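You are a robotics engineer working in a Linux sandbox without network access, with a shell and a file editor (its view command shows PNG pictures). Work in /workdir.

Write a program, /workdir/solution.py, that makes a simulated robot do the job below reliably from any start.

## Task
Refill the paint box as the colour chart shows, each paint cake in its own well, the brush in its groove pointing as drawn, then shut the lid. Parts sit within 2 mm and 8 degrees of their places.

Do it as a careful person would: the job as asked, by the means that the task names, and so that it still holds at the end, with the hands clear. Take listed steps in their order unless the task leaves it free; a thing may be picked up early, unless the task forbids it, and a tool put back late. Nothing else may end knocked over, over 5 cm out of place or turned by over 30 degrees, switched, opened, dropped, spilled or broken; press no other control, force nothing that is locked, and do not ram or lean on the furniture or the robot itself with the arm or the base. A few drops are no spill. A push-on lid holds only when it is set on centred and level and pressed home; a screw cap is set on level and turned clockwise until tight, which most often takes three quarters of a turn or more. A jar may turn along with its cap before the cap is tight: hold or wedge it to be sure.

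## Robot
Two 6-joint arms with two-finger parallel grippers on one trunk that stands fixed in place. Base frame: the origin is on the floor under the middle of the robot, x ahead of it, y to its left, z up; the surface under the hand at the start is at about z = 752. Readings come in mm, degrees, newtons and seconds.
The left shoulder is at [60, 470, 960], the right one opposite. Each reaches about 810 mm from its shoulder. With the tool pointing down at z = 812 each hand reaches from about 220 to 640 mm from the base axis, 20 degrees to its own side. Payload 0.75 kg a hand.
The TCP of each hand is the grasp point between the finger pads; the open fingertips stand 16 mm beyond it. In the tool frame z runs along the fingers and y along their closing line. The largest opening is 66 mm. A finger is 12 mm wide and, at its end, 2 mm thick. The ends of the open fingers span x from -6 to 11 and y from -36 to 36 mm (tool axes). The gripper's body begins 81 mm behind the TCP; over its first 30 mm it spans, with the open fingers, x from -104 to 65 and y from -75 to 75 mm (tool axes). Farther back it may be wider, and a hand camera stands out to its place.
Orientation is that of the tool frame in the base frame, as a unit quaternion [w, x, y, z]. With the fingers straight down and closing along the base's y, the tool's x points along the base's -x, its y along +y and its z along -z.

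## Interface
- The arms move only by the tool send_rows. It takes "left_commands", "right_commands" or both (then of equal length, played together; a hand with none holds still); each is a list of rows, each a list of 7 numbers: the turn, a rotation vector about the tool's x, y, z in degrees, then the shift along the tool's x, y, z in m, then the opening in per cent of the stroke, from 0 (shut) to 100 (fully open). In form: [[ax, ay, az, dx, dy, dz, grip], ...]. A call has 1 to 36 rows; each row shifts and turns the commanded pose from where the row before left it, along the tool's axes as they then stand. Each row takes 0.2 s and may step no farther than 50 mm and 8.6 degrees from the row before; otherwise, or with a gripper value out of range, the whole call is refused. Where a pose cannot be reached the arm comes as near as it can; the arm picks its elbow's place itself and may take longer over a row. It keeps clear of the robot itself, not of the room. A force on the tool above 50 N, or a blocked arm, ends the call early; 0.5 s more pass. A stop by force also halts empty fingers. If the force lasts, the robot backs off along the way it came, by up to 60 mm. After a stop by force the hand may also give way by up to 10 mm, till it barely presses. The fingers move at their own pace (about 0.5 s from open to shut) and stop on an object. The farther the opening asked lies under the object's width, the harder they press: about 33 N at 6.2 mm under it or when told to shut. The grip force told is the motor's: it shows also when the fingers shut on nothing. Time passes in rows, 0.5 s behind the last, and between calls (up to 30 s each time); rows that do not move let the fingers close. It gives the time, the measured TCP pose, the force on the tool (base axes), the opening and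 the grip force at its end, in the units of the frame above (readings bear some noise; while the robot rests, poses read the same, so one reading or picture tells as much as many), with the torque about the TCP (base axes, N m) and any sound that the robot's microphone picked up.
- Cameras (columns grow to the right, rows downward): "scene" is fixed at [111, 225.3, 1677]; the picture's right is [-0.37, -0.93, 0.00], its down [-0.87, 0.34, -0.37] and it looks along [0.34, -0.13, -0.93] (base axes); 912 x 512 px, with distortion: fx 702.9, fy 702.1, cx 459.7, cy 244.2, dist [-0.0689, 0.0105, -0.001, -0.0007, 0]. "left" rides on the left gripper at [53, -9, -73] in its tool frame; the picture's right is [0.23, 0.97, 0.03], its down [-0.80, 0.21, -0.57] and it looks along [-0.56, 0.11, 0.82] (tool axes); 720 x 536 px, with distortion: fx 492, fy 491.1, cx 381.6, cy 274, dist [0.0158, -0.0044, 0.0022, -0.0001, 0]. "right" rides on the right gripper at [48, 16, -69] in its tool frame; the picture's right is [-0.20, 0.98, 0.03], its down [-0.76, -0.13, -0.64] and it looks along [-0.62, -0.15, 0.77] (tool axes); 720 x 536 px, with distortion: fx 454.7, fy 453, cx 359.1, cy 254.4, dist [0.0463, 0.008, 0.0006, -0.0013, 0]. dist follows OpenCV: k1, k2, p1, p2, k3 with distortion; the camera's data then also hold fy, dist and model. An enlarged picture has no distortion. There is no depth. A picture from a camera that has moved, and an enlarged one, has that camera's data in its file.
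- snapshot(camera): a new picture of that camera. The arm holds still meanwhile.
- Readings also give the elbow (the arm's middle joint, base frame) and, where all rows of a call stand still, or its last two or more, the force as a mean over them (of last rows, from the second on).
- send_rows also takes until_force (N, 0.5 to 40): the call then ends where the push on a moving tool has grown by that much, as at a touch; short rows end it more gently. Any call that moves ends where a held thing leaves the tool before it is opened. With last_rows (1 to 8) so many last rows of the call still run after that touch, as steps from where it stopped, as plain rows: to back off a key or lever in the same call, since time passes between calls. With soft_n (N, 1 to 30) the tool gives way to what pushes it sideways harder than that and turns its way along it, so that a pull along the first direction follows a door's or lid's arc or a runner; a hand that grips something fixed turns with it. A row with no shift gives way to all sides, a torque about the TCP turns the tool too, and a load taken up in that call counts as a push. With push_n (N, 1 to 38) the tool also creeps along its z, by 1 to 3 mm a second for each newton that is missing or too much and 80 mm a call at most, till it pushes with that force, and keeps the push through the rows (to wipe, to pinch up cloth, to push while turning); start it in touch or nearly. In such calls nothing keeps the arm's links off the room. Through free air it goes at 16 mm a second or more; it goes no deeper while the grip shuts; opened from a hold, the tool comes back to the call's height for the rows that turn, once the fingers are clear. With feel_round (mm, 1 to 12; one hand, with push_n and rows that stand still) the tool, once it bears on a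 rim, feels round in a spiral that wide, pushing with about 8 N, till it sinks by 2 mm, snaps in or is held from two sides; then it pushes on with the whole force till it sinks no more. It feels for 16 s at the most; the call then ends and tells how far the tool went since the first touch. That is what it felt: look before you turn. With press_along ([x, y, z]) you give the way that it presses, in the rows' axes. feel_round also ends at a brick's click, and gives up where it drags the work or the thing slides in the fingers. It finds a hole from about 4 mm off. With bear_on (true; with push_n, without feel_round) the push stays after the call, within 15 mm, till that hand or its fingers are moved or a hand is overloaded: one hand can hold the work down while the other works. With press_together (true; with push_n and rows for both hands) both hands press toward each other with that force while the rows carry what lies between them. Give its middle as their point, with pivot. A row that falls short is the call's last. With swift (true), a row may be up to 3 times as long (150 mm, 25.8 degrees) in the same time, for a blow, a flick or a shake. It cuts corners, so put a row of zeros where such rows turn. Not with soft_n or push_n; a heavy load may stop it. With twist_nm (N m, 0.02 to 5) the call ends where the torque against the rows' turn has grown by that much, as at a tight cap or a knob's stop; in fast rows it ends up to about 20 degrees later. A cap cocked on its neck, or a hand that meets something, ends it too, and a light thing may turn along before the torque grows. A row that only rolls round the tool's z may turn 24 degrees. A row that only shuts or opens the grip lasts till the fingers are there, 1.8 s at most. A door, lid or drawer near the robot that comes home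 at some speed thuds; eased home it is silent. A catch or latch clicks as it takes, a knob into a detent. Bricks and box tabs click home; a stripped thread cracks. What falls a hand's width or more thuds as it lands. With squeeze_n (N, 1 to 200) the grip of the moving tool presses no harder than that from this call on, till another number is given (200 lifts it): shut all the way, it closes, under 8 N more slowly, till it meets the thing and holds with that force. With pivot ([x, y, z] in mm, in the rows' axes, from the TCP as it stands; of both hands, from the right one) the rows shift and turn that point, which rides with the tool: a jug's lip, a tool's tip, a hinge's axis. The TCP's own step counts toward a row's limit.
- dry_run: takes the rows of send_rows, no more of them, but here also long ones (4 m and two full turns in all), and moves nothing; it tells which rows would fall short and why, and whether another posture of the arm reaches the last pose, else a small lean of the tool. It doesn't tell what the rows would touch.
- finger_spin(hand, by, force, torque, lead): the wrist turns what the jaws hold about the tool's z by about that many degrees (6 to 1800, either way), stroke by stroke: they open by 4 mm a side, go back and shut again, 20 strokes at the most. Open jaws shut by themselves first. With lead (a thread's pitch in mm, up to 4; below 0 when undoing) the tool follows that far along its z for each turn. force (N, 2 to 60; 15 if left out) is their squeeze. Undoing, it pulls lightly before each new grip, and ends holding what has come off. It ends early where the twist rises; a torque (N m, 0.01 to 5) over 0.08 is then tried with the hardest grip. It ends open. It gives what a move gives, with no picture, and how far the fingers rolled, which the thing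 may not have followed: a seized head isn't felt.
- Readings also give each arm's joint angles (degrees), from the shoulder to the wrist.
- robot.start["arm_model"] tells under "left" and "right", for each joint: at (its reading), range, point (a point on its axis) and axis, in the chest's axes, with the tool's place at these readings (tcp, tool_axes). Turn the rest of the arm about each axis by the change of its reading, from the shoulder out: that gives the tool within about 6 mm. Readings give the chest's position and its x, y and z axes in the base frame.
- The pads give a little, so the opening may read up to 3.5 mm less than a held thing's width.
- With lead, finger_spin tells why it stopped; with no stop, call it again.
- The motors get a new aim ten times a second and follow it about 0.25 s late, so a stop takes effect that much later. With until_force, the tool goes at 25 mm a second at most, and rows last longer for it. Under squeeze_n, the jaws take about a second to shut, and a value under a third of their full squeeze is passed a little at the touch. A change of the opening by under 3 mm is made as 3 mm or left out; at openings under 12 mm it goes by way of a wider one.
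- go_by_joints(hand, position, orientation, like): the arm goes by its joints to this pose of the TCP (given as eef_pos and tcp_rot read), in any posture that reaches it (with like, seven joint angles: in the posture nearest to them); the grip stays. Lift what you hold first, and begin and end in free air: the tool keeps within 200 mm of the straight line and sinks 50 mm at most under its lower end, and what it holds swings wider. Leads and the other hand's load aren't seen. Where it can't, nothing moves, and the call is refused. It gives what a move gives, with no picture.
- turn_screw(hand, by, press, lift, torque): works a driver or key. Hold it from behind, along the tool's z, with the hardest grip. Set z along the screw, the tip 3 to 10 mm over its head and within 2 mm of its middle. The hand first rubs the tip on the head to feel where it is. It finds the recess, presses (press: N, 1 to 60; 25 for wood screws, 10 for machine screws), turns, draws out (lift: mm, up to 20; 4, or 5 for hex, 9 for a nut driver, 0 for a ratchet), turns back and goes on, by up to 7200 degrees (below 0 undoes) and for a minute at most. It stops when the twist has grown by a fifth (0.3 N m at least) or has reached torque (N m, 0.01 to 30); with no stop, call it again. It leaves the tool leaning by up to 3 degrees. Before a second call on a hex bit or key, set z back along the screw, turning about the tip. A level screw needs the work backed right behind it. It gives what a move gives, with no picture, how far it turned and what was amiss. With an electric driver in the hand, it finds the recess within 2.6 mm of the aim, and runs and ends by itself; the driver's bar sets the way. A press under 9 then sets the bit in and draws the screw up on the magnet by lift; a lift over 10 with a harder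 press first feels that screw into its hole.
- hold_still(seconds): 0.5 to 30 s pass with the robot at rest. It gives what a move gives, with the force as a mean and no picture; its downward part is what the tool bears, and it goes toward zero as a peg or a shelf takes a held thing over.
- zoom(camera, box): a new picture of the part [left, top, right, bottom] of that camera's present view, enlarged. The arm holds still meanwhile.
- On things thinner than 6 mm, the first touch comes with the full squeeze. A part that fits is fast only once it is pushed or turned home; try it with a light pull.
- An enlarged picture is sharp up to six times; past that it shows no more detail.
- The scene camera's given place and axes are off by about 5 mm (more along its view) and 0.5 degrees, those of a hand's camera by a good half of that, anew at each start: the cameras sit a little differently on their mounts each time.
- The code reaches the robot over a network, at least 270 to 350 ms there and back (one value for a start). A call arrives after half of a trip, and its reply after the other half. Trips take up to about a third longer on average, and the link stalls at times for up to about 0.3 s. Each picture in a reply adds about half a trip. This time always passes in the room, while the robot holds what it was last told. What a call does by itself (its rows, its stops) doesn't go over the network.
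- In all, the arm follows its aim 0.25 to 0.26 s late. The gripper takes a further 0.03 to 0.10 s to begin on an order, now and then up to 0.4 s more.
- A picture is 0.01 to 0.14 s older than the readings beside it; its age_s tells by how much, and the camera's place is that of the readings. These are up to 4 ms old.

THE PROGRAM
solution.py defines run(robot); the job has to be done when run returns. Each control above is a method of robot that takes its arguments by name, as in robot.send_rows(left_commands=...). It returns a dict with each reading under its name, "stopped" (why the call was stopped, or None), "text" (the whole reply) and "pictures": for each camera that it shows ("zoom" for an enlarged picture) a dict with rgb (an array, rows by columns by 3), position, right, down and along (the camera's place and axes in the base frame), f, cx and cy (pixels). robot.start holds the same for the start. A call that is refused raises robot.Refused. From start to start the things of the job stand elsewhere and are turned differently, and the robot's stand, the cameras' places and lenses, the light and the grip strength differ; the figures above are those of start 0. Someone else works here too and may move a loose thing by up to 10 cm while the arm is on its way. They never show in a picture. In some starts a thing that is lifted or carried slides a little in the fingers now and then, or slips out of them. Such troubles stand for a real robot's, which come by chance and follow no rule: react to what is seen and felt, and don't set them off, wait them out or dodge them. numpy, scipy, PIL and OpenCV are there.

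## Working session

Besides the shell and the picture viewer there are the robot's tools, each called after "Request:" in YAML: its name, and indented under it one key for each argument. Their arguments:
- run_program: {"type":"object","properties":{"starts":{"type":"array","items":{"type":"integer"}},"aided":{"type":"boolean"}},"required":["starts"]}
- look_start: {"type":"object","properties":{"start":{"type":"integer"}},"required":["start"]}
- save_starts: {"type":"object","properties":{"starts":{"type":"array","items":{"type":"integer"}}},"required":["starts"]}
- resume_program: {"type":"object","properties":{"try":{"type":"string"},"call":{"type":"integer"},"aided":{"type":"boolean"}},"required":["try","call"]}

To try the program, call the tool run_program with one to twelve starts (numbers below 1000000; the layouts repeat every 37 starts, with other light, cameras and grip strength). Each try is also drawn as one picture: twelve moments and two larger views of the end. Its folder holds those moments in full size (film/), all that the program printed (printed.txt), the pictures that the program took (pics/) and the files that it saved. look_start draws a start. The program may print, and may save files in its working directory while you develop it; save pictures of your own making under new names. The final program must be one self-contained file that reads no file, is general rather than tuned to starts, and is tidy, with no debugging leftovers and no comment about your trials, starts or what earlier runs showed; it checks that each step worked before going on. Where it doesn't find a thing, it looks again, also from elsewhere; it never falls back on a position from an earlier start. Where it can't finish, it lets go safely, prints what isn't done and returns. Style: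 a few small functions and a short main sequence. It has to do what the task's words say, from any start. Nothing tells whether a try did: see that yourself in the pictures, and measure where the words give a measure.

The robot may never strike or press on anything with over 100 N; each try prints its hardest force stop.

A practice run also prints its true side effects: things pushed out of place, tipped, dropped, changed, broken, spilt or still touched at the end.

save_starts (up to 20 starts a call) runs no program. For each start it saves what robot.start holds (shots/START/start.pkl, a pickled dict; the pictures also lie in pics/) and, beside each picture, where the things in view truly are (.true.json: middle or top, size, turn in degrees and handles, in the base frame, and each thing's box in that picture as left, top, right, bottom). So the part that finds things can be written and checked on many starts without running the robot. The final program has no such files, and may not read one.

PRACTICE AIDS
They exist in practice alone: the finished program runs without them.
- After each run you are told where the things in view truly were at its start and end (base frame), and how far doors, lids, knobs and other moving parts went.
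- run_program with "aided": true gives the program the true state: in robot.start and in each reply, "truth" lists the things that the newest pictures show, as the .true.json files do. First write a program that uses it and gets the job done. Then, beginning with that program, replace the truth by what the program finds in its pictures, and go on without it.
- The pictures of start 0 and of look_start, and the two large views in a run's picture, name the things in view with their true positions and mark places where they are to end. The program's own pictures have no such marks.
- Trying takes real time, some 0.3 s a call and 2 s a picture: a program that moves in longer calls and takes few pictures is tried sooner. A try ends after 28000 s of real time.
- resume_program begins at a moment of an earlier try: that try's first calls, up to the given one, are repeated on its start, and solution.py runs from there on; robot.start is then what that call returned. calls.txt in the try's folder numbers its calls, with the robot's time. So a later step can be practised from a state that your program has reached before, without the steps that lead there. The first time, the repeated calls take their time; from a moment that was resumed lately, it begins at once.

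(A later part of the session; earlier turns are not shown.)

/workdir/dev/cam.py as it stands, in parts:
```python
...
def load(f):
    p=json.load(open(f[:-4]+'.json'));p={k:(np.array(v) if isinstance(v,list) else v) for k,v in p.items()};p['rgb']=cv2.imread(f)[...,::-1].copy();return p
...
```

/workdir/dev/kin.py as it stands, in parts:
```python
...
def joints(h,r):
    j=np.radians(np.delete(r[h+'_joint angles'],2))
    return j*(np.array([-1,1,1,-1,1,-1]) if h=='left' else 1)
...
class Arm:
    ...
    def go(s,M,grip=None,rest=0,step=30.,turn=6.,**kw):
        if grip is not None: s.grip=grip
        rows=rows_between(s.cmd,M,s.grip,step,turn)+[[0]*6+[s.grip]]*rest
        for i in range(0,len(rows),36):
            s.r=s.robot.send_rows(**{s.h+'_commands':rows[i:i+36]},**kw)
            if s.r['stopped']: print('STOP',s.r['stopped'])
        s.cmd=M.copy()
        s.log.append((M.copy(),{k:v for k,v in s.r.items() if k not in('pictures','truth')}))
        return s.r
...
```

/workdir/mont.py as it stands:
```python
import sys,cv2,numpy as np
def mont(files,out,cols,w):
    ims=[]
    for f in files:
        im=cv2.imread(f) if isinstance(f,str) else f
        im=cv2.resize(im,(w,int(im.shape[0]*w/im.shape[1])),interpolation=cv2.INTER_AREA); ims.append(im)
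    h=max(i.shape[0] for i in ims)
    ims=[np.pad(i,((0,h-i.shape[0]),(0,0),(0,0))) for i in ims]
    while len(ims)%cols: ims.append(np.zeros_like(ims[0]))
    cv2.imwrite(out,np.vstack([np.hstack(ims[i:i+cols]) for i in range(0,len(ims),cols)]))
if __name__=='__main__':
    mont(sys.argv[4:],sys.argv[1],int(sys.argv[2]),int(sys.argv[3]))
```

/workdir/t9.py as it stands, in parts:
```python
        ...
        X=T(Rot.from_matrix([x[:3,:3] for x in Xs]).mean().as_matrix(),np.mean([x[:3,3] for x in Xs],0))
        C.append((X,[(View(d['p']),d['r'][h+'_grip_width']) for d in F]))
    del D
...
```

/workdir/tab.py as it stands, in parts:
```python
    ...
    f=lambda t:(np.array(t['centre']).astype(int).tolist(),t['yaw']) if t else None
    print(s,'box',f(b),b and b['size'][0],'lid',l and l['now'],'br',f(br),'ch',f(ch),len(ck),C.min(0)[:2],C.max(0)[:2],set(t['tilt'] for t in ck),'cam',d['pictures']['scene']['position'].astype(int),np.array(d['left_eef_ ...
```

View /workdir/v/a.png

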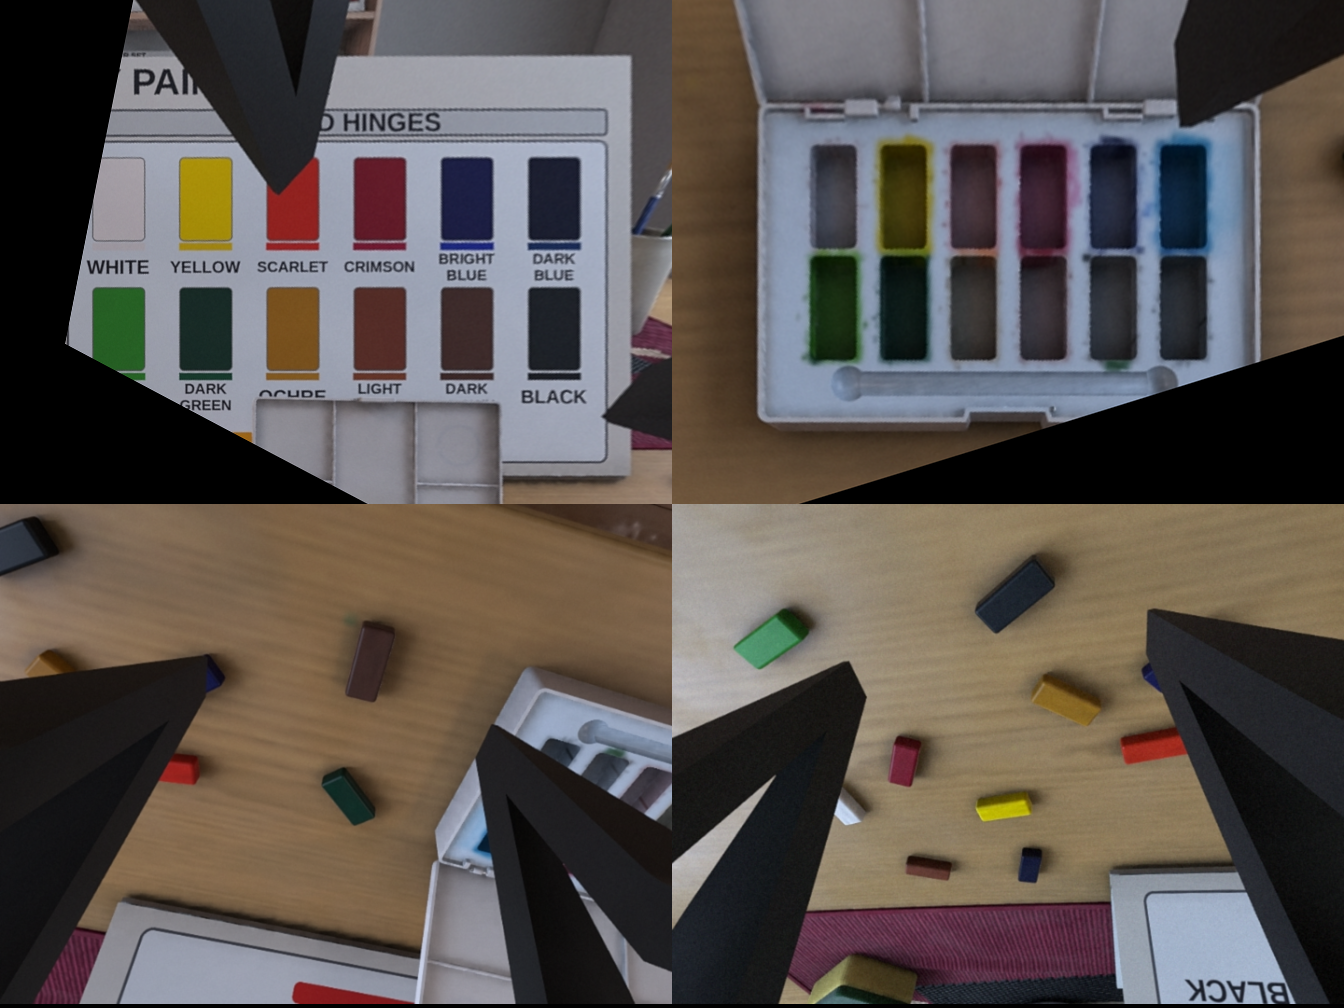

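```bash
mkdir -p /workdir/src && cd /workdir && cat > src/base.py <<'E'
import itertools

import cv2
import numpy as np
from numpy import radians as rad
from numpy.linalg import inv, norm
from scipy.ndimage import gaussian_filter1d
from scipy.optimize import least_squares, linear_sum_assignment
from scipy.spatial.transform import Rotation

# ---------------------------------------------------------------- geometry

X, Y, Z = np.eye(3)


def shift(x=0.0, y=0.0, z=0.0):
    pose = np.eye(4)
    pose[:3, 3] = x, y, z
    return pose


def turn(vector):
    pose = np.eye(4)
    pose[:3, :3] = cv2.Rodrigues(np.asarray(vector, float))[0]
    return pose


def motion(vector):
    """The pose for a rotation vector followed by three shifts."""
    return shift(*vector[3:6]) @ turn(vector[:3])


def rotation_of(pose):
    return Rotation.from_matrix(pose[:3, :3]).as_rotvec()


def heading(pose):
    return np.arctan2(pose[1, 0], pose[0, 0])


def levelled(pose):
    return shift(*pose[:3, 3]) @ turn(Z * heading(pose))


def apply(pose, points):
    return np.asarray(points) @ pose[:3, :3].T + pose[:3, 3]


def unit(vectors):
    return vectors / (norm(vectors, axis=-1, keepdims=True) + 1e-12)


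def wrap(angle, period=2 * np.pi):
    return (angle + period / 2) % period - period / 2


def grid(*axes):
    return np.array(list(itertools.product(*axes)), float)


def rectangle(x, y, width, height, z=0.0):
    """Four sides, anticlockwise."""
    corners = [(x + i * width / 2, y + j * height / 2, z) for i, j in ((-1, -1), (1, -1), (1, 1), (-1, 1))]
    return list(zip(corners, corners[1:] + corners[:1]))


def edges_of(segments, spacing, trim):
    """Rows of a point and a direction, spread along line segments."""
    rows = []
    for a, b in np.array(segments, float):
        length, way = norm(b - a), unit(b - a)
        count = max(2, int((length - 2 * trim) / spacing) + 1)
        rows += [np.r_[a + way * t, way] for t in np.linspace(trim, length - trim, count)]
    return np.array(rows)


# ---------------------------------------------------------------- the robot

UPPER_ARM, FOREARM, HAND, ELBOW_BEND = 305.85, 300.0, 199.75, rad(11.227)
OPEN = 66.0
FINGERTIP = np.array([2.8, 0.0, 16.0])
FRICTION = rad([0.40, 0.55, 0.38, 0.10, 0.10, 0.38])
# Cross sections of a finger: z, then the limits in x and in y (y from the finger's inner tip).
FINGER = [(16, (-2.1, 7.74), (-0.08, 1.96)), (-20, (-15.0, 15.0), (3.5, 17.7)), (-50, (-29, 29), (4, 25))]


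class Trouble(Exception):
    """A step did not work out."""


def finger_sections(opening, side):
    return [(grid(xs, ys, [z]) + Y * opening / 2) * [1, side, 1] for z, xs, ys in FINGER]


class Arm:
    """One arm. Its poses are true ones: the readings corrected by the calibrated joint offsets."""

    def __init__(self, robot, side):
        self.robot, self.side = robot, side
        self.sign = 1 if side == "left" else -1
        self.shoulder = np.array([60.0, 470.0 * self.sign, 959.95])
        self.offset = np.zeros(6)
        self.lead = np.array([-FRICTION, 0 * FRICTION, FRICTION])
        self.opening = OPEN
        self.aim = None
        self.read(robot.start)
        self.given_mount = inv(self.forward(self.joints)) @ camera_pose(robot.start["pictures"][side])
        self.mount = self.given_mount

    def forward(self, q):
        swing = turn(Z * q[0])
        elbow = self.shoulder + (swing @ turn(Y * (q[1] + ELBOW_BEND)))[:3, 2] * UPPER_ARM
        wrist = shift(*elbow) @ swing @ turn(Y * (q[1] + q[2])) @ shift(z=FOREARM)
        return wrist @ turn(Z * q[3]) @ turn(Y * q[4]) @ turn(Z * q[5]) @ shift(z=HAND)

    def reach(self, pose):
        return apply(pose, -Z * HAND) - self.shoulder

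    def solve(self, pose):
        w = self.reach(pose)
        bend = np.arccos(np.clip((w @ w - UPPER_ARM**2 - FOREARM**2) / (2 * UPPER_ARM * FOREARM), -1, 1))
        lift = np.arctan2(norm(w[:2]), w[2]) - np.arctan2(FOREARM * np.sin(bend), UPPER_ARM + FOREARM * np.cos(bend))
        swing = np.arctan2(w[1], w[0])
        r = (turn(Z * swing) @ turn(Y * (lift + bend))).T @ pose
        return np.array([swing, lift - ELBOW_BEND, bend + ELBOW_BEND, np.arctan2(r[1, 2], r[0, 2]),
                         np.arccos(np.clip(r[2, 2], -1, 1)), np.arctan2(r[2, 1], -r[2, 0])])

    def read(self, reply):
        self.reply = reply
        mirror = np.array([-self.sign, 1, 1, -self.sign, 1, -self.sign])
        self.joints = rad(np.delete(reply[self.side + "_joint angles"], 2)) * mirror
        self.width = float(reply[self.side + "_grip_width"])

    @property
    def pose(self):
        return self.forward(self.joints + self.offset)

    def sag(self, q):
        """How far the joints hang below their aims under the hand's weight."""
        forearm = np.sin(q[1] + q[2])
        return rad([0, 0.3 + 0.45 * (np.sin(q[1] + ELBOW_BEND) + forearm), 0.5 * forearm, 0, 0, 0])

    def anchor(self):
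        """Give the arm an absolute aim, from which rows can be counted."""
        aim = self.forward(self.joints - self.sag(self.joints))
        quaternion = np.roll(Rotation.from_matrix(aim[:3, :3]).as_quat(), 1)
        self.read(self.robot.go_by_joints(hand=self.side, position=aim[:3, 3].tolist(), orientation=quaternion.tolist(),
                                          like=[float(a) for a in self.reply[self.side + "_joint angles"]]))
        self.aim = aim

    def send(self, aims, **options):
        rows = []
        for aim in aims:
            step, self.aim = inv(self.aim) @ aim, aim
            rows.append(np.r_[np.degrees(rotation_of(step)), step[:3, 3] / 1000, self.opening / OPEN * 100].tolist())
        for first in range(0, len(rows), 36):
            self.read(self.robot.send_rows(**{self.side + "_commands": rows[first:first + 36]}, **options))
            if self.reply["stopped"]:
                self.aim = None
                raise Trouble(f"the {self.side} arm was stopped: {self.reply['stopped']}")

    def between(self, a, b, part):
        """Joints on the straight way between two poses; the wrist rolls evenly and within its range."""
        roll = self.solve(a)[5] * (1 - part) + self.solve(b)[5] * part
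        pose = a * (1 - part) + b * part
        pose[:3, 2] = unit(pose[:3, 2])
        return np.r_[self.solve(pose)[:5], roll]

    def leg(self, a, b, speed):
        """Joints for each row from pose a to pose b, slowing down at the end."""
        parts = np.linspace(0, 1, 9)
        poses = [self.forward(self.between(a, b, part)) for part in parts]
        steps = [inv(p) @ q for p, q in zip(poses, poses[1:])]
        rows = np.cumsum([0] + [max(norm(s[:3, 3]) / 38, norm(rotation_of(s)) / rad(6.3)) / speed for s in steps])
        to_go = np.r_[0, 0.04, 0.15, 0.4, np.arange(1, rows[-1])]
        return [self.between(a, b, np.interp(rows[-1] - d, rows, parts)) for d in to_go[::-1] if d <= rows[-1]]

    def drive(self, path, learn=True):
        """Follow true joint angles, aiming ahead of them by the sag and the friction."""
        if self.aim is None:
            self.anchor()
        path = np.array(path) - self.offset
        last, way, aims = self.joints, np.zeros(6, int), []
        for q in path:
            moved = abs(q - last) > rad(0.04)
            way, last = np.where(moved, np.sign(q - last), way).astype(int), np.where(moved, q, last)
            aims.append(self.forward(q - self.sag(q) + self.lead[way + 1, range(6)]))
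        self.send(aims)
        if learn:
            self.lead[way + 1, range(6)] += 0.25 * abs(way) * np.clip(path[-1] - self.joints, -rad(0.4), rad(0.4))

    def move(self, *poses, speed=1.0, learn=True):
        stops = [self.pose, *poses]
        self.drive([q for a, b in zip(stops, stops[1:]) for q in self.leg(a, b, speed)], learn)

    def grip(self, opening, **options):
        if self.aim is None:
            self.anchor()
        self.opening = float(np.clip(opening, 0, OPEN))
        self.send([self.aim] * 2, **options)

    def look(self):
        return Picture(self, self.robot.snapshot(camera=self.side)["pictures"][self.side])


# ---------------------------------------------------------------- pictures

def camera_pose(data):
    axes = Rotation.from_matrix(np.c_[data["right"], data["down"], data["along"]])
    return motion(np.r_[axes.as_rotvec(), data["position"]])


def smooth(image, sigma):
    """Gaussian blur that passes over hidden (NaN) pixels and keeps them hidden."""
    seen = np.isfinite(image).astype(np.float32)
    return cv2.GaussianBlur(np.nan_to_num(image), (0, 0), sigma) / (cv2.GaussianBlur(seen, (0, 0), sigma) + 1e-6) + 0 * image


class Picture:
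    """An undistorted hand camera picture. What the fingers hide reads as NaN."""

    def __init__(self, arm, data):
        self.arm, self.width = arm, arm.width
        self.joints = arm.solve(camera_pose(data) @ inv(arm.given_mount))
        self.f = data["f"]
        self.lens = np.array([[data["f"], 0, data["cx"]], [0, data.get("fy", data["f"]), data["cy"]], [0, 0, 1.0]])
        maps = cv2.initUndistortRectifyMap(self.lens, np.array(data.get("dist", np.zeros(5)), float), None, self.lens,
                                           data["rgb"].shape[1::-1], cv2.CV_32FC1)
        self.rgb = cv2.remap(data["rgb"], *maps, cv2.INTER_CUBIC, borderMode=cv2.BORDER_REPLICATE)
        self.hidden = np.zeros(self.rgb.shape[:2], np.uint8)
        self.cache = {}

    @property
    def tool(self):
        return self.arm.forward(self.joints + self.arm.offset)

    @property
    def pose(self):
        return self.tool @ self.arm.mount

    def pixels(self, points):
        """Where points of the camera's frame lie in the picture."""
        return (points / np.maximum(points[..., 2:], 1e-3)) @ self.lens[:2].T

    def hide(self, points, margin=5):
        hull = cv2.convexHull(np.clip(self.pixels(points), -9999, 9999).round().astype(np.int32))
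        cv2.fillConvexPoly(self.hidden, hull, 1)
        cv2.polylines(self.hidden, [hull], True, 1, margin)
        self.cache = {}

    def hide_fingers(self):
        for side in (1, -1):
            sections = apply(inv(self.arm.mount), finger_sections(self.width, side))
            for pair in zip(sections, sections[1:]):
                self.hide(np.vstack(pair))
        return self

    def image(self, blur):
        if blur not in self.cache:
            self.cache[blur] = cv2.GaussianBlur(self.rgb.astype(np.float32), (0, 0), blur)
            self.cache[blur][self.hidden > 0] = np.nan
        return self.cache[blur]

    def at(self, pixels, blur=0.7):
        where = np.clip(pixels, -9, 9999).astype(np.float32).reshape(-1, pixels.shape[-2], 2)
        colours = cv2.remap(self.image(blur), where, None, cv2.INTER_LINEAR, borderValue=(np.nan,) * 3)
        return colours.reshape(*pixels.shape[:-1], 3)

    def colours(self, pose, points, blur=1.5):
        return self.at(self.pixels(apply(inv(self.pose) @ pose, points)), blur)

    def flat(self, plane, size, step):
        """The x-y plane of a pose seen square on, with its origin in the middle."""
        w, h = int(size[0] / step), int(size[1] / step)
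        to_camera = (inv(self.pose) @ plane)[:3, [0, 1, 3]] @ [[step, 0, step * (1 - w) / 2], [0, step, step * (1 - h) / 2], [0, 0, 1]]
        flat = cv2.warpPerspective(self.image(0.7 if step < 2 else 1.5), self.lens @ to_camera, (w, h),
                                   flags=cv2.INTER_LINEAR | cv2.WARP_INVERSE_MAP, borderValue=(np.nan,) * 3)
        flat[np.add.outer(np.arange(h) * to_camera[2, 1], np.arange(w) * to_camera[2, 0]) + to_camera[2, 2] < 20] = np.nan
        return flat

    def find_edges(self, view, edges, reach, signed):
        """Search across each model edge for the steepest step (from dark on its left to light, if signed)."""
        points = apply(view, edges[:, :3])
        start = self.pixels(points)
        across = unit(self.pixels(apply(view, edges[:, :3] + 0.1 * edges[:, 3:])) - start)[:, ::-1] * [-1, 1]
        span = np.maximum(reach * self.f / np.maximum(points[:, 2], 20), 2.5)
        offsets = np.linspace(-1, 1, 31) * span[:, None]
        profile = self.at(start[:, None] + across[:, None] * offsets[..., None], 0.7 if np.median(span) < 12 else 1.5)
        slope = np.gradient(profile, axis=1) / (span[:, None, None] / 15)
        slope = slope.mean(2) if signed else np.sqrt((slope**2).mean(2))
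        seen = np.isfinite(slope).all(1)
        slope = gaussian_filter1d(np.nan_to_num(slope), np.clip(8 / np.median(span), 0.6, 3), axis=1)
        peak = slope.argmax(1)
        found = seen & (peak > 0) & (peak < 30) & (slope.max(1) > 1.5)
        rows, peak = np.arange(len(peak)), np.clip(peak, 1, 29)
        a, b, c = slope[rows, peak - 1], slope[rows, peak], slope[rows, peak + 1]
        offset = offsets[rows, peak] + span / 15 * np.clip((a - c) / (2 * (a - 2 * b + c) - 1e-9), -1, 1)
        return start + across * offset[:, None], across, seen, found

    def fit(self, pose, edges, reaches, freedom=(10, 10, 10, 50, 50, 50), signed=True, tolerance=0.7):
        """Fit a model's edges to the picture; freedom is how far it may turn (degrees) and shift.

        Returns the pose and the shares of the edges that match and that are in view but do not.
        """
        view, change = inv(self.pose) @ pose, np.zeros(6)
        stiffness = 1 / np.r_[rad(freedom[:3]), freedom[3:]] ** 2
        scale = self.f / max(np.median(apply(view, edges[:, :3])[:, 2]), 20)
        for reach in reaches:
            pixels, across, seen, found = self.find_edges(view @ motion(change), edges, reach, signed)

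            def misses(change):
                return ((self.pixels(apply(view @ motion(change), edges[found, :3])) - pixels[found]) * across[found]).sum(1)

            for share in (0.3, 0.2, 0.15, 0.1, 0.1):
                miss = misses(change)
                slopes = np.stack([(misses(change + d) - miss) / 1e-4 for d in np.eye(6) * 1e-4], 1)
                weighted = slopes.T / (4 * (max(0.35, reach * scale * share) ** 2 + miss**2))
                change = change - np.linalg.solve(weighted @ slopes + np.diag(stiffness), weighted @ miss + stiffness * change)
        matched = (abs(misses(change)) < tolerance).sum() / len(edges)
        return pose @ motion(change), matched, seen.mean() - matched
E
cat > src/see.py <<'E'
from base import *

# ---------------------------------------------------------------- the things

# The box, at a well pitch of 20: x runs along the rows, y towards the hinge, z up from the tray.
WELLS = np.array([(20.0 * (column - 2.5), y) for y in (15.9, -15.9) for column in range(6)])
WELL = (13.38, 29.8)
TRAY_HEIGHT = 13.0
STAINS = np.array([(140, 145, 175), (130, 118, 5), (118, 85, 105), (95, 42, 78), (52, 60, 105), (15, 65, 115),
                   (35, 85, 22), (15, 42, 42), (100, 98, 98), (98, 80, 95), (78, 85, 95), (55, 58, 70)]) / [225, 240, 270]
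WELL_EDGES = edges_of([side for well in WELLS for side in rectangle(*well, *WELL)], 2.5, 2.5)
# The chart: x to the right, y up the sheet, from its middle.
SWATCHES = np.array([(62.2 * (column - 2.5), y) for y in (44.9, -48.0) for column in range(6)])
SWATCH = (37.55, 66.4)
CHART_LEAN, CHART_HEIGHT = rad(60.4), 133.0
CHART_EDGES = np.r_[edges_of([side for swatch in SWATCHES for side in rectangle(*swatch, *SWATCH)], 7, 5),
                    edges_of(rectangle(0, -25, 387, 228)[1::2], 6, 12)]
FINGER_OUTLINE = np.array([[(14.97, 17.66, -20), (7.74, 1.96, 16)], [(7.74, -0.08, 16), (-2.1, -0.08, 16)],
                           [(-2.1, -0.08, 16), (-16.73, 3.96, -25)]])


def contrast(image, sigma):
    """How much lighter or darker than its surroundings each pixel is, from -1 to 1; 0 where hidden."""
    return np.nan_to_num(np.clip(4 * ((image + 5) / (smooth(image, sigma) + 5) - 1), -1, 1))


def pattern(places, size, colours, extent, step, angle=0.0):
    """The contrast picture of coloured rectangles on white, within an extent, turned by an angle."""
    half = (abs(turn(Z * angle)[:2, :2]) @ extent / step / 2).astype(int)
    xy = np.dstack(np.meshgrid(*[np.arange(-h, h + 1) * step for h in half])) @ turn(Z * angle)[:2, :2]
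    image = np.ones((*xy.shape[:2], 3), np.float32)
    for place, colour in zip(places, colours):
        image += np.clip((np.array(size) / 2 - abs(xy - place)) / step + 0.5, 0, 1).prod(2)[..., None] * (colour - 1)
    inside = (abs(xy) <= np.array(extent) / 2).all(2)
    image[~inside] = np.nan
    image = contrast(200 * image, 4)
    image[inside] -= image[inside].mean(0)
    return image / abs(image).sum()


def best_match(image, template, step):
    scores = cv2.matchTemplate(image, template, cv2.TM_CCORR)
    _, score, _, place = cv2.minMaxLoc(scores)
    return score, shift(*(place - (np.array(scores.shape[::-1]) - 1) / 2) * step)


def search_chart(picture):
    """The chart's pose in a picture and how well it fits, with no guess to start from."""
    template = pattern(SWATCHES, SWATCH, np.full((12, 3), 0.3), (380, 176), 5)
    matches = []
    for distance, facing in grid(range(420, 800, 28), rad([-108, -90, -72])):
        plane = shift(distance, 160, 885) @ turn(Z * facing) @ turn(X * CHART_LEAN)
        score, place = best_match(contrast(picture.flat(plane, (950, 380), 5), 4), template, 5)
        matches.append((score, plane @ place))
    fits = [picture.fit(pose, CHART_EDGES, (12, 8, 4, 2)) for _, pose in sorted(matches, key=lambda m: -m[0])[:2]]
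    pose = max(fits, key=lambda f: f[1])[0]
    fits += [picture.fit(pose @ shift(x=side * 62.2), CHART_EDGES, (4, 2)) for side in (-1, 1)]
    return max(fits, key=lambda f: f[1] - f[2])


def search_box(pictures, table):
    """The box's pose at a well pitch of 20, from the picture that shows it best."""
    angles = rad(np.arange(0, 360, 10))
    templates = [pattern(WELLS, WELL, STAINS, (130, 72), 2.5, angle) for angle in angles]
    plane, fits = shift(420, 170, table + TRAY_HEIGHT), []
    for picture in pictures:
        image = contrast(picture.flat(plane, (560, 700), 2.5), 4)
        _, place, angle = max(((*best_match(image, t, 2.5), a) for t, a in zip(templates, angles)), key=lambda m: m[0])
        fits.append((picture, *picture.fit(plane @ place @ turn(Z * angle), WELL_EDGES, (4, 3, 2, 1), (3, 3, 10, 50, 50, 50))))
    return max(fits, key=lambda f: f[2] - f[3])


def calibrate_mount(arm, pictures):
    """Place the hand camera by the outline of the open fingers against the pictures' mean."""
    sides = []
    for side in (1, -1):
        outline = (FINGER_OUTLINE + Y * pictures[0].width / 2) * [1, side, 1]
        sides += list(outline[:, ::side])
    mean = arm.look()
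    mean.rgb, mean.hidden = np.mean([p.rgb for p in pictures], 0), 0 * mean.hidden
    tool, matched, _ = mean.fit(mean.tool, edges_of(sides, 1.2, 1.2), (4, 3, 2, 1, 0.6), (0.3, 0.3, 0.3, 4, 4, 4))
    print(arm.side, "mount", matched, (inv(mean.tool) @ tool)[:3, 3])
    arm.mount = inv(tool) @ mean.pose
    for picture in pictures:
        picture.hide_fingers()


class Scene:
    """What is known about the table and the things on it."""

    def __init__(self, robot):
        self.arms = [Arm(robot, "left"), Arm(robot, "right")]
        self.chart = self.box = self.table = None
        self.scale = 1.0

    def calibrate(self, sightings):
        """Fit the joint offsets, the poses of chart and box and the box's scale to all sightings of them."""
        corners = {"chart": grid((-150, 150), (-60, 60), [0]), "box": grid((-60, 60), (-40, 40), [0])}
        chart, box = levelled(self.chart), np.eye(4) if self.box is None else levelled(self.box)
        spread = np.r_[rad([1.5, 1.5, 1.5, 3, 3, 3] * 2), [0.3, 60, 60, 60] * 2, rad(0.2), 0.05]

        def misses(x):
            self.arms[0].offset, self.arms[1].offset = x[:6], x[6:12]
            self.chart = chart @ motion(np.r_[0, 0, x[12:16]]) @ turn(X * (CHART_LEAN + x[20]))
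            poses, sizes = {"chart": self.chart, "box": box @ motion(np.r_[0, 0, x[16:20]])}, {"chart": 1, "box": 1 + x[21]}
            self.box, self.scale = None if self.box is None else poses["box"], sizes["box"]
            return np.concatenate([(apply(picture.pose, apply(view, corners[kind]) * sizes[kind])
                                    - apply(poses[kind], corners[kind] * sizes[kind])).ravel() * matched
                                   for kind, picture, view, matched in sightings] + [x / spread])

        start = np.r_[self.arms[0].offset, self.arms[1].offset, np.zeros(10)]
        result = least_squares(misses, start, x_scale=spread, loss="soft_l1", max_nfev=25)
        return np.median(abs(misses(result.x)))
E
cat > dev/rec.py <<'E'
import pickle,glob,os,cv2,numpy as np,time
np.set_printoptions(precision=2,suppress=True,linewidth=220,floatmode='fixed')
def strip(r):
    r=dict(r);r['pictures']={k:{a:b for a,b in p.items() if a!='rgb'} for k,p in r.get('pictures',{}).items()};return r
class Rec:
    def __init__(s,robot):
        s._r=robot;s.start=robot.start;s.Refused=robot.Refused;s.f=open('rec.pkl','wb');s.n=0;pickle.dump(('start',{},strip(s.start)),s.f)
    def __getattr__(s,name):
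        def call(**kw):
            try: r=getattr(s._r,name)(**kw)
            except s.Refused as e:
                pickle.dump((name,kw,str(e)),s.f);s.f.flush();raise
            s.n+=1;s.last=r;pickle.dump((name,kw,strip(r)),s.f);s.f.flush();return r
        return call
def records(d):
    out=[];f=open(d+'/rec.pkl','rb')
    while True:
        try: out.append(pickle.load(f))
        except EOFError: return out
class End(BaseException): pass
class Replay:
    class Refused(Exception): pass
    def __init__(s,d):
        s.d=d;s.R=records(d);s.i=0;s.n=0
        s.files=sorted([f for f in glob.glob(d+'/pics/*.png') if not os.path.basename(f).startswith('000_')],key=lambda f:int(os.path.basename(f).split('_')[0]));s.k=0
        s.start=s.R[0][2]
        for c,p in s.start['pictures'].items(): p['rgb']=cv2.imread(f'{d}/pics/000_{c}.png')[...,::-1].copy()
    def __getattr__(s,name):
        def call(**kw):
            s.i+=1
            if s.i>=len(s.R): raise End('end')
            n,k,r=s.R[s.i]
            if n!=name: raise End(f'diverged at {s.i}: {n} vs {name}')
            if isinstance(r,str): raise s.Refused(r)
            s.n+=1;r=dict(r);r['pictures']={c:dict(p) for c,p in r['pictures'].items()}
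            for c,p in r['pictures'].items(): s.file=s.files[s.k];p['rgb']=cv2.imread(s.file)[...,::-1].copy();s.k+=1
            s.last=r;return r
        return call
def layout(s):
    import json
    T={}
    for c in ['scene','left','right']:
        for t in json.load(open(f'/workdir/shots/{s%37}/pics/000_{c}.true.json'))['things']: T[t['name']]=t
    return T
E
cat > src/job.py <<'E'
from see import *

DOWN = turn(Y * np.pi)
# Places to look from: x, y, z, then how far the hand is turned and tipped forward (degrees).
LOOKOUTS = {"left": [(330, 480, 1040, -25, 0), (270, 380, 1030, 5, -18), (370, 300, 1050, 0, -5), (270, 250, 1000, -10, 20),
                     (290, 150, 1030, -20, -18), (370, 110, 1060, 5, -3), (290, 20, 1030, 25, 12)],
            "right": [(370, -330, 1040, 35, 0), (270, -250, 1030, 0, -18), (280, -200, 990, 40, 22), (380, -130, 1050, 5, -5),
                      (290, -40, 1030, -10, -18), (360, 10, 1070, 45, 8), (270, 40, 1020, 15, 15)]}


def lookout(x, y, z, yaw, tip):
    return shift(x, y, z) @ turn(Z * rad(yaw)) @ turn(Y * -rad(tip)) @ DOWN


def park(arm):
    arm.move(lookout(300, 500 * arm.sign, 1040, 0, 0))


def survey(scene):
    pictures = []
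    for arm, other in (scene.arms[::-1], scene.arms):
        park(other)
        own = []
        for place in LOOKOUTS[arm.side]:
            arm.move(lookout(*place))
            own.append(arm.look())
        calibrate_mount(arm, own)
        pictures += own
    return pictures


def run(robot):
    scene = Scene(robot)
    pictures = survey(scene)
    return scene, pictures
E
cat > solution.py <<'E'
import sys;sys.path[:0]=['/workdir/src','/workdir/dev']
import rec,job,base,pickle,numpy as np
def run(robot):
    L=[];old=base.Arm.drive
    def drive(s,path,learn=True):
        q0=s.joints;old(s,path,learn);L.append((s.side,q0,np.array(path)-s.offset,s.solve(s.aim),s.joints))
    base.Arm.drive=drive
    sc,P=job.run(rec.Rec(robot))
    rng=np.random.default_rng(1)
    for arm in sc.arms:
        for k in range(8):
            r=rng.uniform(300,585);a=np.arccos(np.clip(rng.uniform(230,310)/r,0,1))*-arm.sign
            M=job.lookout(60+r*np.cos(a),470*arm.sign+r*np.sin(a),900,0,0)
            if np.linalg.norm(arm.reach(M))>595: continue
            arm.move(M)
            for i in range(4): arm.move(base.shift(*rng.normal(0,3,3))@M)
        job.park(arm)
    pickle.dump(L,open('moves.pkl','wb'))
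E
```

```text
(no output)
```

Request:
run_program:
  starts: [7,34,10,1]
  aided: true

```text
start 7: the program ran to its end; ended at 186 s after 116 calls; force stops 0; side effects: none; picture: runs/013_start7/film.png
truly, at the start (base frame, mm): watercolour paint box middle [305.0, 38.0, 763.0], turned 81.0 degrees; light green paint cake middle [270.0, -204.0, 758.0], turned 171.0 degrees; white paint cake middle [349.0, -255.0, 758.0], turned 62.0 degrees; dark green paint cake middle [299.0, -289.0, 758.0], turned -117.0 degrees; yellow paint cake middle [201.0, -247.0, 758.0], turned 115.0 degrees; ochre paint cake middle [229.0, -157.0, 758.0], turned 166.0 degrees; scarlet paint cake middle [232.0, -92.0, 758.0], turned -170.0 degrees; light brown paint cake middle [323.0, -71.0, 758.0], turned 17.0 degrees; crimson paint cake middle [302.0, -229.0, 758.0], turned -24.0 degrees; dark brown paint cake middle [338.0, -146.0, 758.0], turned -162.0 degrees; bright blue paint cake middle [276.0, -70.0, 758.0], turned 170.0 degrees; black paint cake middle [287.0, -126.0, 758.0], turned 177.0 degrees; dark blue paint cake middle [349.0, -209.0, 758.0], turned -115.0 degrees; pocket paintbrush middle [376.0, 319.0, 757.0], turned 105.0 degrees; paint box lid middle [380.0, 26.0, 811.0], turned to 122.0 degrees (shut 0.0, open 122.0); colour chart middle [512.0, 27.0, 890.0], turned -98.0 degrees
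truly, at the end (base frame, mm): watercolour paint box middle [305.0, 38.0, 763.0], turned 81.0 degrees; light green paint cake middle [270.0, -204.0, 758.0], turned 171.0 degrees; white paint cake middle [349.0, -255.0, 758.0], turned 62.0 degrees; dark green paint cake middle [299.0, -289.0, 758.0], turned -117.0 degrees; yellow paint cake middle [201.0, -247.0, 758.0], turned 115.0 degrees; ochre paint cake middle [229.0, -157.0, 758.0], turned 166.0 degrees; scarlet paint cake middle [232.0, -92.0, 758.0], turned -170.0 degrees; light brown paint cake middle [323.0, -71.0, 758.0], turned 17.0 degrees; crimson paint cake middle [302.0, -229.0, 758.0], turned -24.0 degrees; dark brown paint cake middle [338.0, -146.0, 758.0], turned -162.0 degrees; bright blue paint cake middle [276.0, -70.0, 758.0], turned 170.0 degrees; black paint cake middle [287.0, -126.0, 758.0], turned 177.0 degrees; dark blue paint cake middle [349.0, -209.0, 758.0], turned -115.0 degrees; pocket paintbrush middle [376.0, 319.0, 757.0], turned 105.0 degrees; rinsing bowl middle [432.0, -587.0, 786.0], turned -116.0 degrees; sponge middle [484.0, -393.0, 772.0]
truly, parts that move: paint box lid turns from 0 (shut) to 122 (open) degrees: 122 at the start, 122 to 122 on the way, 122 at the end
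right mount 0.4864864864864865 [ 5.05 -0.32 -3.86]
left mount 0.9864864864864865 [1.19 0.96 2.07]

start 34: the program ran to its end; ended at 190 s after 116 calls; force stops 0; side effects: none; picture: runs/013_start34/film.png
truly, at the start (base frame, mm): watercolour paint box middle [363.0, 312.0, 761.0], turned 89.0 degrees; light green paint cake middle [391.0, 100.0, 756.0], turned 55.0 degrees; white paint cake middle [379.0, 177.0, 756.0], turned -98.0 degrees; dark green paint cake middle [435.0, 189.0, 756.0], turned 19.0 degrees; yellow paint cake middle [365.0, 9.0, 756.0], turned -124.0 degrees; ochre paint cake middle [463.0, 101.0, 756.0], turned 74.0 degrees; scarlet paint cake middle [287.0, 163.0, 756.0], turned 111.0 degrees; light brown paint cake middle [402.0, -33.0, 756.0], turned 171.0 degrees; crimson paint cake middle [415.0, 40.0, 756.0], turned -161.0 degrees; dark brown paint cake middle [503.0, 71.0, 756.0], turned -52.0 degrees; bright blue paint cake middle [350.0, 142.0, 756.0], turned 94.0 degrees; black paint cake middle [358.0, -56.0, 756.0], turned -30.0 degrees; dark blue paint cake middle [305.0, 75.0, 756.0], turned -135.0 degrees; pocket paintbrush middle [253.0, 472.0, 755.0], turned 138.0 degrees; paint box lid middle [436.0, 311.0, 808.0], turned to 122.0 degrees (shut 0.0, open 122.0); colour chart middle [538.0, 339.0, 888.0], turned -80.0 degrees
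truly, at the end (base frame, mm): watercolour paint box middle [363.0, 312.0, 761.0], turned 89.0 degrees; light green paint cake middle [391.0, 100.0, 756.0], turned 55.0 degrees; white paint cake middle [379.0, 177.0, 756.0], turned -98.0 degrees; dark green paint cake middle [435.0, 189.0, 756.0], turned 19.0 degrees; yellow paint cake middle [365.0, 9.0, 756.0], turned -124.0 degrees; ochre paint cake middle [463.0, 101.0, 756.0], turned 74.0 degrees; scarlet paint cake middle [287.0, 163.0, 756.0], turned 111.0 degrees; light brown paint cake middle [402.0, -33.0, 756.0], turned 171.0 degrees; crimson paint cake middle [415.0, 40.0, 756.0], turned -161.0 degrees; dark brown paint cake middle [503.0, 71.0, 756.0], turned -52.0 degrees; bright blue paint cake middle [350.0, 142.0, 756.0], turned 94.0 degrees; black paint cake middle [358.0, -56.0, 756.0], turned -30.0 degrees; dark blue paint cake middle [305.0, 75.0, 756.0], turned -135.0 degrees; pocket paintbrush middle [253.0, 472.0, 755.0], turned 138.0 degrees; paint box lid middle [436.0, 311.0, 808.0], turned to 122.0 degrees (shut 0.0, open 122.0); colour chart middle [538.0, 339.0, 888.0], turned -80.0 degrees
truly, parts that move: paint box lid turns from 0 (shut) to 122 (open) degrees: 122 at the start, 122 to 122 on the way, 122 at the end
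right mount 1.0 [-2.26  2.37 -1.88]
left mount 0.9797297297297297 [ 2.14 -0.46 -2.87]

start 10: the program ran to its end; ended at 192 s after 116 calls; force stops 0; side effects: none; picture: runs/013_start10/film.png
truly, at the start (base frame, mm): watercolour paint box middle [539.0, 110.0, 757.0], turned -114.0 degrees; light green paint cake middle [492.0, -142.0, 752.0], turned 54.0 degrees; white paint cake middle [377.0, -154.0, 752.0], turned 12.0 degrees; dark green paint cake middle [431.0, -56.0, 752.0], turned 174.0 degrees; yellow paint cake middle [495.0, -99.0, 752.0], turned 24.0 degrees; ochre paint cake middle [517.0, -207.0, 752.0], turned -59.0 degrees; scarlet paint cake middle [471.0, -41.0, 752.0], turned 152.0 degrees; light brown paint cake middle [360.0, -207.0, 752.0], turned 174.0 degrees; crimson paint cake middle [469.0, -218.0, 752.0], turned -107.0 degrees; dark brown paint cake middle [447.0, -114.0, 752.0], turned 88.0 degrees; bright blue paint cake middle [518.0, -44.0, 752.0], turned 104.0 degrees; black paint cake middle [415.0, -213.0, 752.0], turned 45.0 degrees; dark blue paint cake middle [516.0, -281.0, 752.0], turned -86.0 degrees; pocket paintbrush middle [537.0, 235.0, 751.0], turned 147.0 degrees; paint box lid middle [472.0, 139.0, 803.0], turned to 122.0 degrees (shut 0.0, open 122.0); sponge middle [593.0, -447.0, 767.0]
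truly, at the end (base frame, mm): watercolour paint box middle [539.0, 110.0, 757.0], turned -114.0 degrees; light green paint cake middle [492.0, -142.0, 752.0], turned 54.0 degrees; white paint cake middle [377.0, -154.0, 752.0], turned 12.0 degrees; dark green paint cake middle [431.0, -56.0, 752.0], turned 174.0 degrees; yellow paint cake middle [495.0, -99.0, 752.0], turned 24.0 degrees; ochre paint cake middle [517.0, -207.0, 752.0], turned -59.0 degrees; scarlet paint cake middle [471.0, -41.0, 752.0], turned 152.0 degrees; light brown paint cake middle [360.0, -207.0, 752.0], turned 174.0 degrees; crimson paint cake middle [469.0, -218.0, 752.0], turned -107.0 degrees; dark brown paint cake middle [447.0, -114.0, 752.0], turned 88.0 degrees; bright blue paint cake middle [518.0, -44.0, 752.0], turned 104.0 degrees; black paint cake middle [415.0, -213.0, 752.0], turned 45.0 degrees; dark blue paint cake middle [516.0, -281.0, 752.0], turned -86.0 degrees; pocket paintbrush middle [537.0, 235.0, 751.0], turned 147.0 degrees; sponge middle [593.0, -447.0, 767.0]; rinsing bowl middle [597.0, -602.0, 778.0], turned -62.0 degrees
truly, parts that move: paint box lid turns from 0 (shut) to 122 (open) degrees: 122 at the start, 122 to 122 on the way, 122 at the end
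right mount 0.918918918918919 [-1.06 -1.20 -1.54]
left mount 1.0 [-0.57 -1.38  5.31]

start 1: the program ran to its end; ended at 187 s after 116 calls; force stops 0; side effects: none; picture: runs/013_start1/film.png
truly, at the start (base frame, mm): watercolour paint box middle [348.0, 253.0, 752.0], turned 26.0 degrees; light green paint cake middle [350.0, 42.0, 746.0], turned 107.0 degrees; white paint cake middle [395.0, -15.0, 746.0], turned 70.0 degrees; dark green paint cake middle [449.0, -70.0, 746.0], turned -45.0 degrees; yellow paint cake middle [389.0, 80.0, 746.0], turned -27.0 degrees; ochre paint cake middle [451.0, 62.0, 746.0], turned 38.0 degrees; scarlet paint cake middle [514.0, 13.0, 746.0], turned -50.0 degrees; light brown paint cake middle [465.0, -6.0, 746.0], turned -17.0 degrees; crimson paint cake middle [403.0, -111.0, 746.0], turned 178.0 degrees; dark brown paint cake middle [539.0, -39.0, 746.0], turned 32.0 degrees; bright blue paint cake middle [500.0, -116.0, 746.0], turned 105.0 degrees; black paint cake middle [506.0, 51.0, 746.0], turned 143.0 degrees; dark blue paint cake middle [344.0, 101.0, 746.0], turned -128.0 degrees; pocket paintbrush middle [287.0, 490.0, 745.0], turned 147.0 degrees; paint box lid middle [382.0, 183.0, 801.0], turned to 122.0 degrees (shut 0.0, open 122.0); colour chart middle [573.0, 259.0, 878.0], turned -75.0 degrees
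truly, at the end (base frame, mm): watercolour paint box middle [348.0, 253.0, 752.0], turned 26.0 degrees; light green paint cake middle [350.0, 42.0, 746.0], turned 107.0 degrees; white paint cake middle [395.0, -15.0, 746.0], turned 70.0 degrees; dark green paint cake middle [449.0, -70.0, 746.0], turned -45.0 degrees; yellow paint cake middle [389.0, 80.0, 746.0], turned -27.0 degrees; ochre paint cake middle [451.0, 62.0, 746.0], turned 38.0 degrees; scarlet paint cake middle [514.0, 13.0, 746.0], turned -50.0 degrees; light brown paint cake middle [465.0, -6.0, 746.0], turned -17.0 degrees; crimson paint cake middle [403.0, -111.0, 746.0], turned 178.0 degrees; bright blue paint cake middle [500.0, -116.0, 746.0], turned 105.0 degrees; black paint cake middle [506.0, 51.0, 746.0], turned 143.0 degrees; dark blue paint cake middle [344.0, 101.0, 746.0], turned -128.0 degrees; pocket paintbrush middle [287.0, 490.0, 745.0], turned 147.0 degrees; felt pen middle [563.0, 509.0, 750.0], turned -78.0 degrees; bauble card middle [504.0, 667.0, 743.0], turned -63.0 degrees; paint box lid middle [382.0, 183.0, 801.0], turned to 122.0 degrees (shut 0.0, open 122.0)
truly, parts that move: paint box lid turns from 0 (shut) to 122 (open) degrees: 122 at the start, 122 to 122 on the way, 122 at the end
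right mount 1.0 [ 0.12 -2.08  2.08]
left mount 0.9864864864864865 [ 1.23 -1.74 -1.69]
```

```bash
cd /workdir && cat > dev/h.py <<'E'
import sys;sys.path[:0]=['/workdir/src','/workdir/dev','/workdir']
import rec,job,see,base,pickle,glob,time,os
from job import *
from mont import mont
def bgr(im): return np.ascontiguousarray(np.clip(np.nan_to_num(im),0,255).astype(np.uint8)[...,::-1])
def draw(im,p,pose,E,c=(0,255,0),k=1,o=(0,0)):
    for u in p.pixels(apply(inv(p.pose)@pose,E[:,:3])):
        if abs(u).max()<5000: cv2.circle(im,tuple((((u-o+.5)*k-.5)*16).astype(int).tolist()),12,c,-1,cv2.LINE_AA,4)
    return im
E
cat > t15.py <<'E'
import sys;sys.path.insert(0,'dev')
from h import *
sc,P=job.run(rec.Replay('runs/013_start7'))
ims=[]
for p in P:
    im=bgr(p.rgb);cv2.drawContours(im,cv2.findContours(p.hidden,0,1)[0],-1,(0,255,0),1);ims.append(im)
mont(ims+[bgr(np.mean([p.rgb for p in P[:7]],0)*1.5),bgr(np.mean([p.rgb for p in P[7:]],0)*1.5)],'v/a.png',4,400)
E
python t15.py
```

```text
right mount 0.4864864864864865 [ 5.05 -0.32 -3.86]
left mount 0.9864864864864865 [1.19 0.96 2.07]
```

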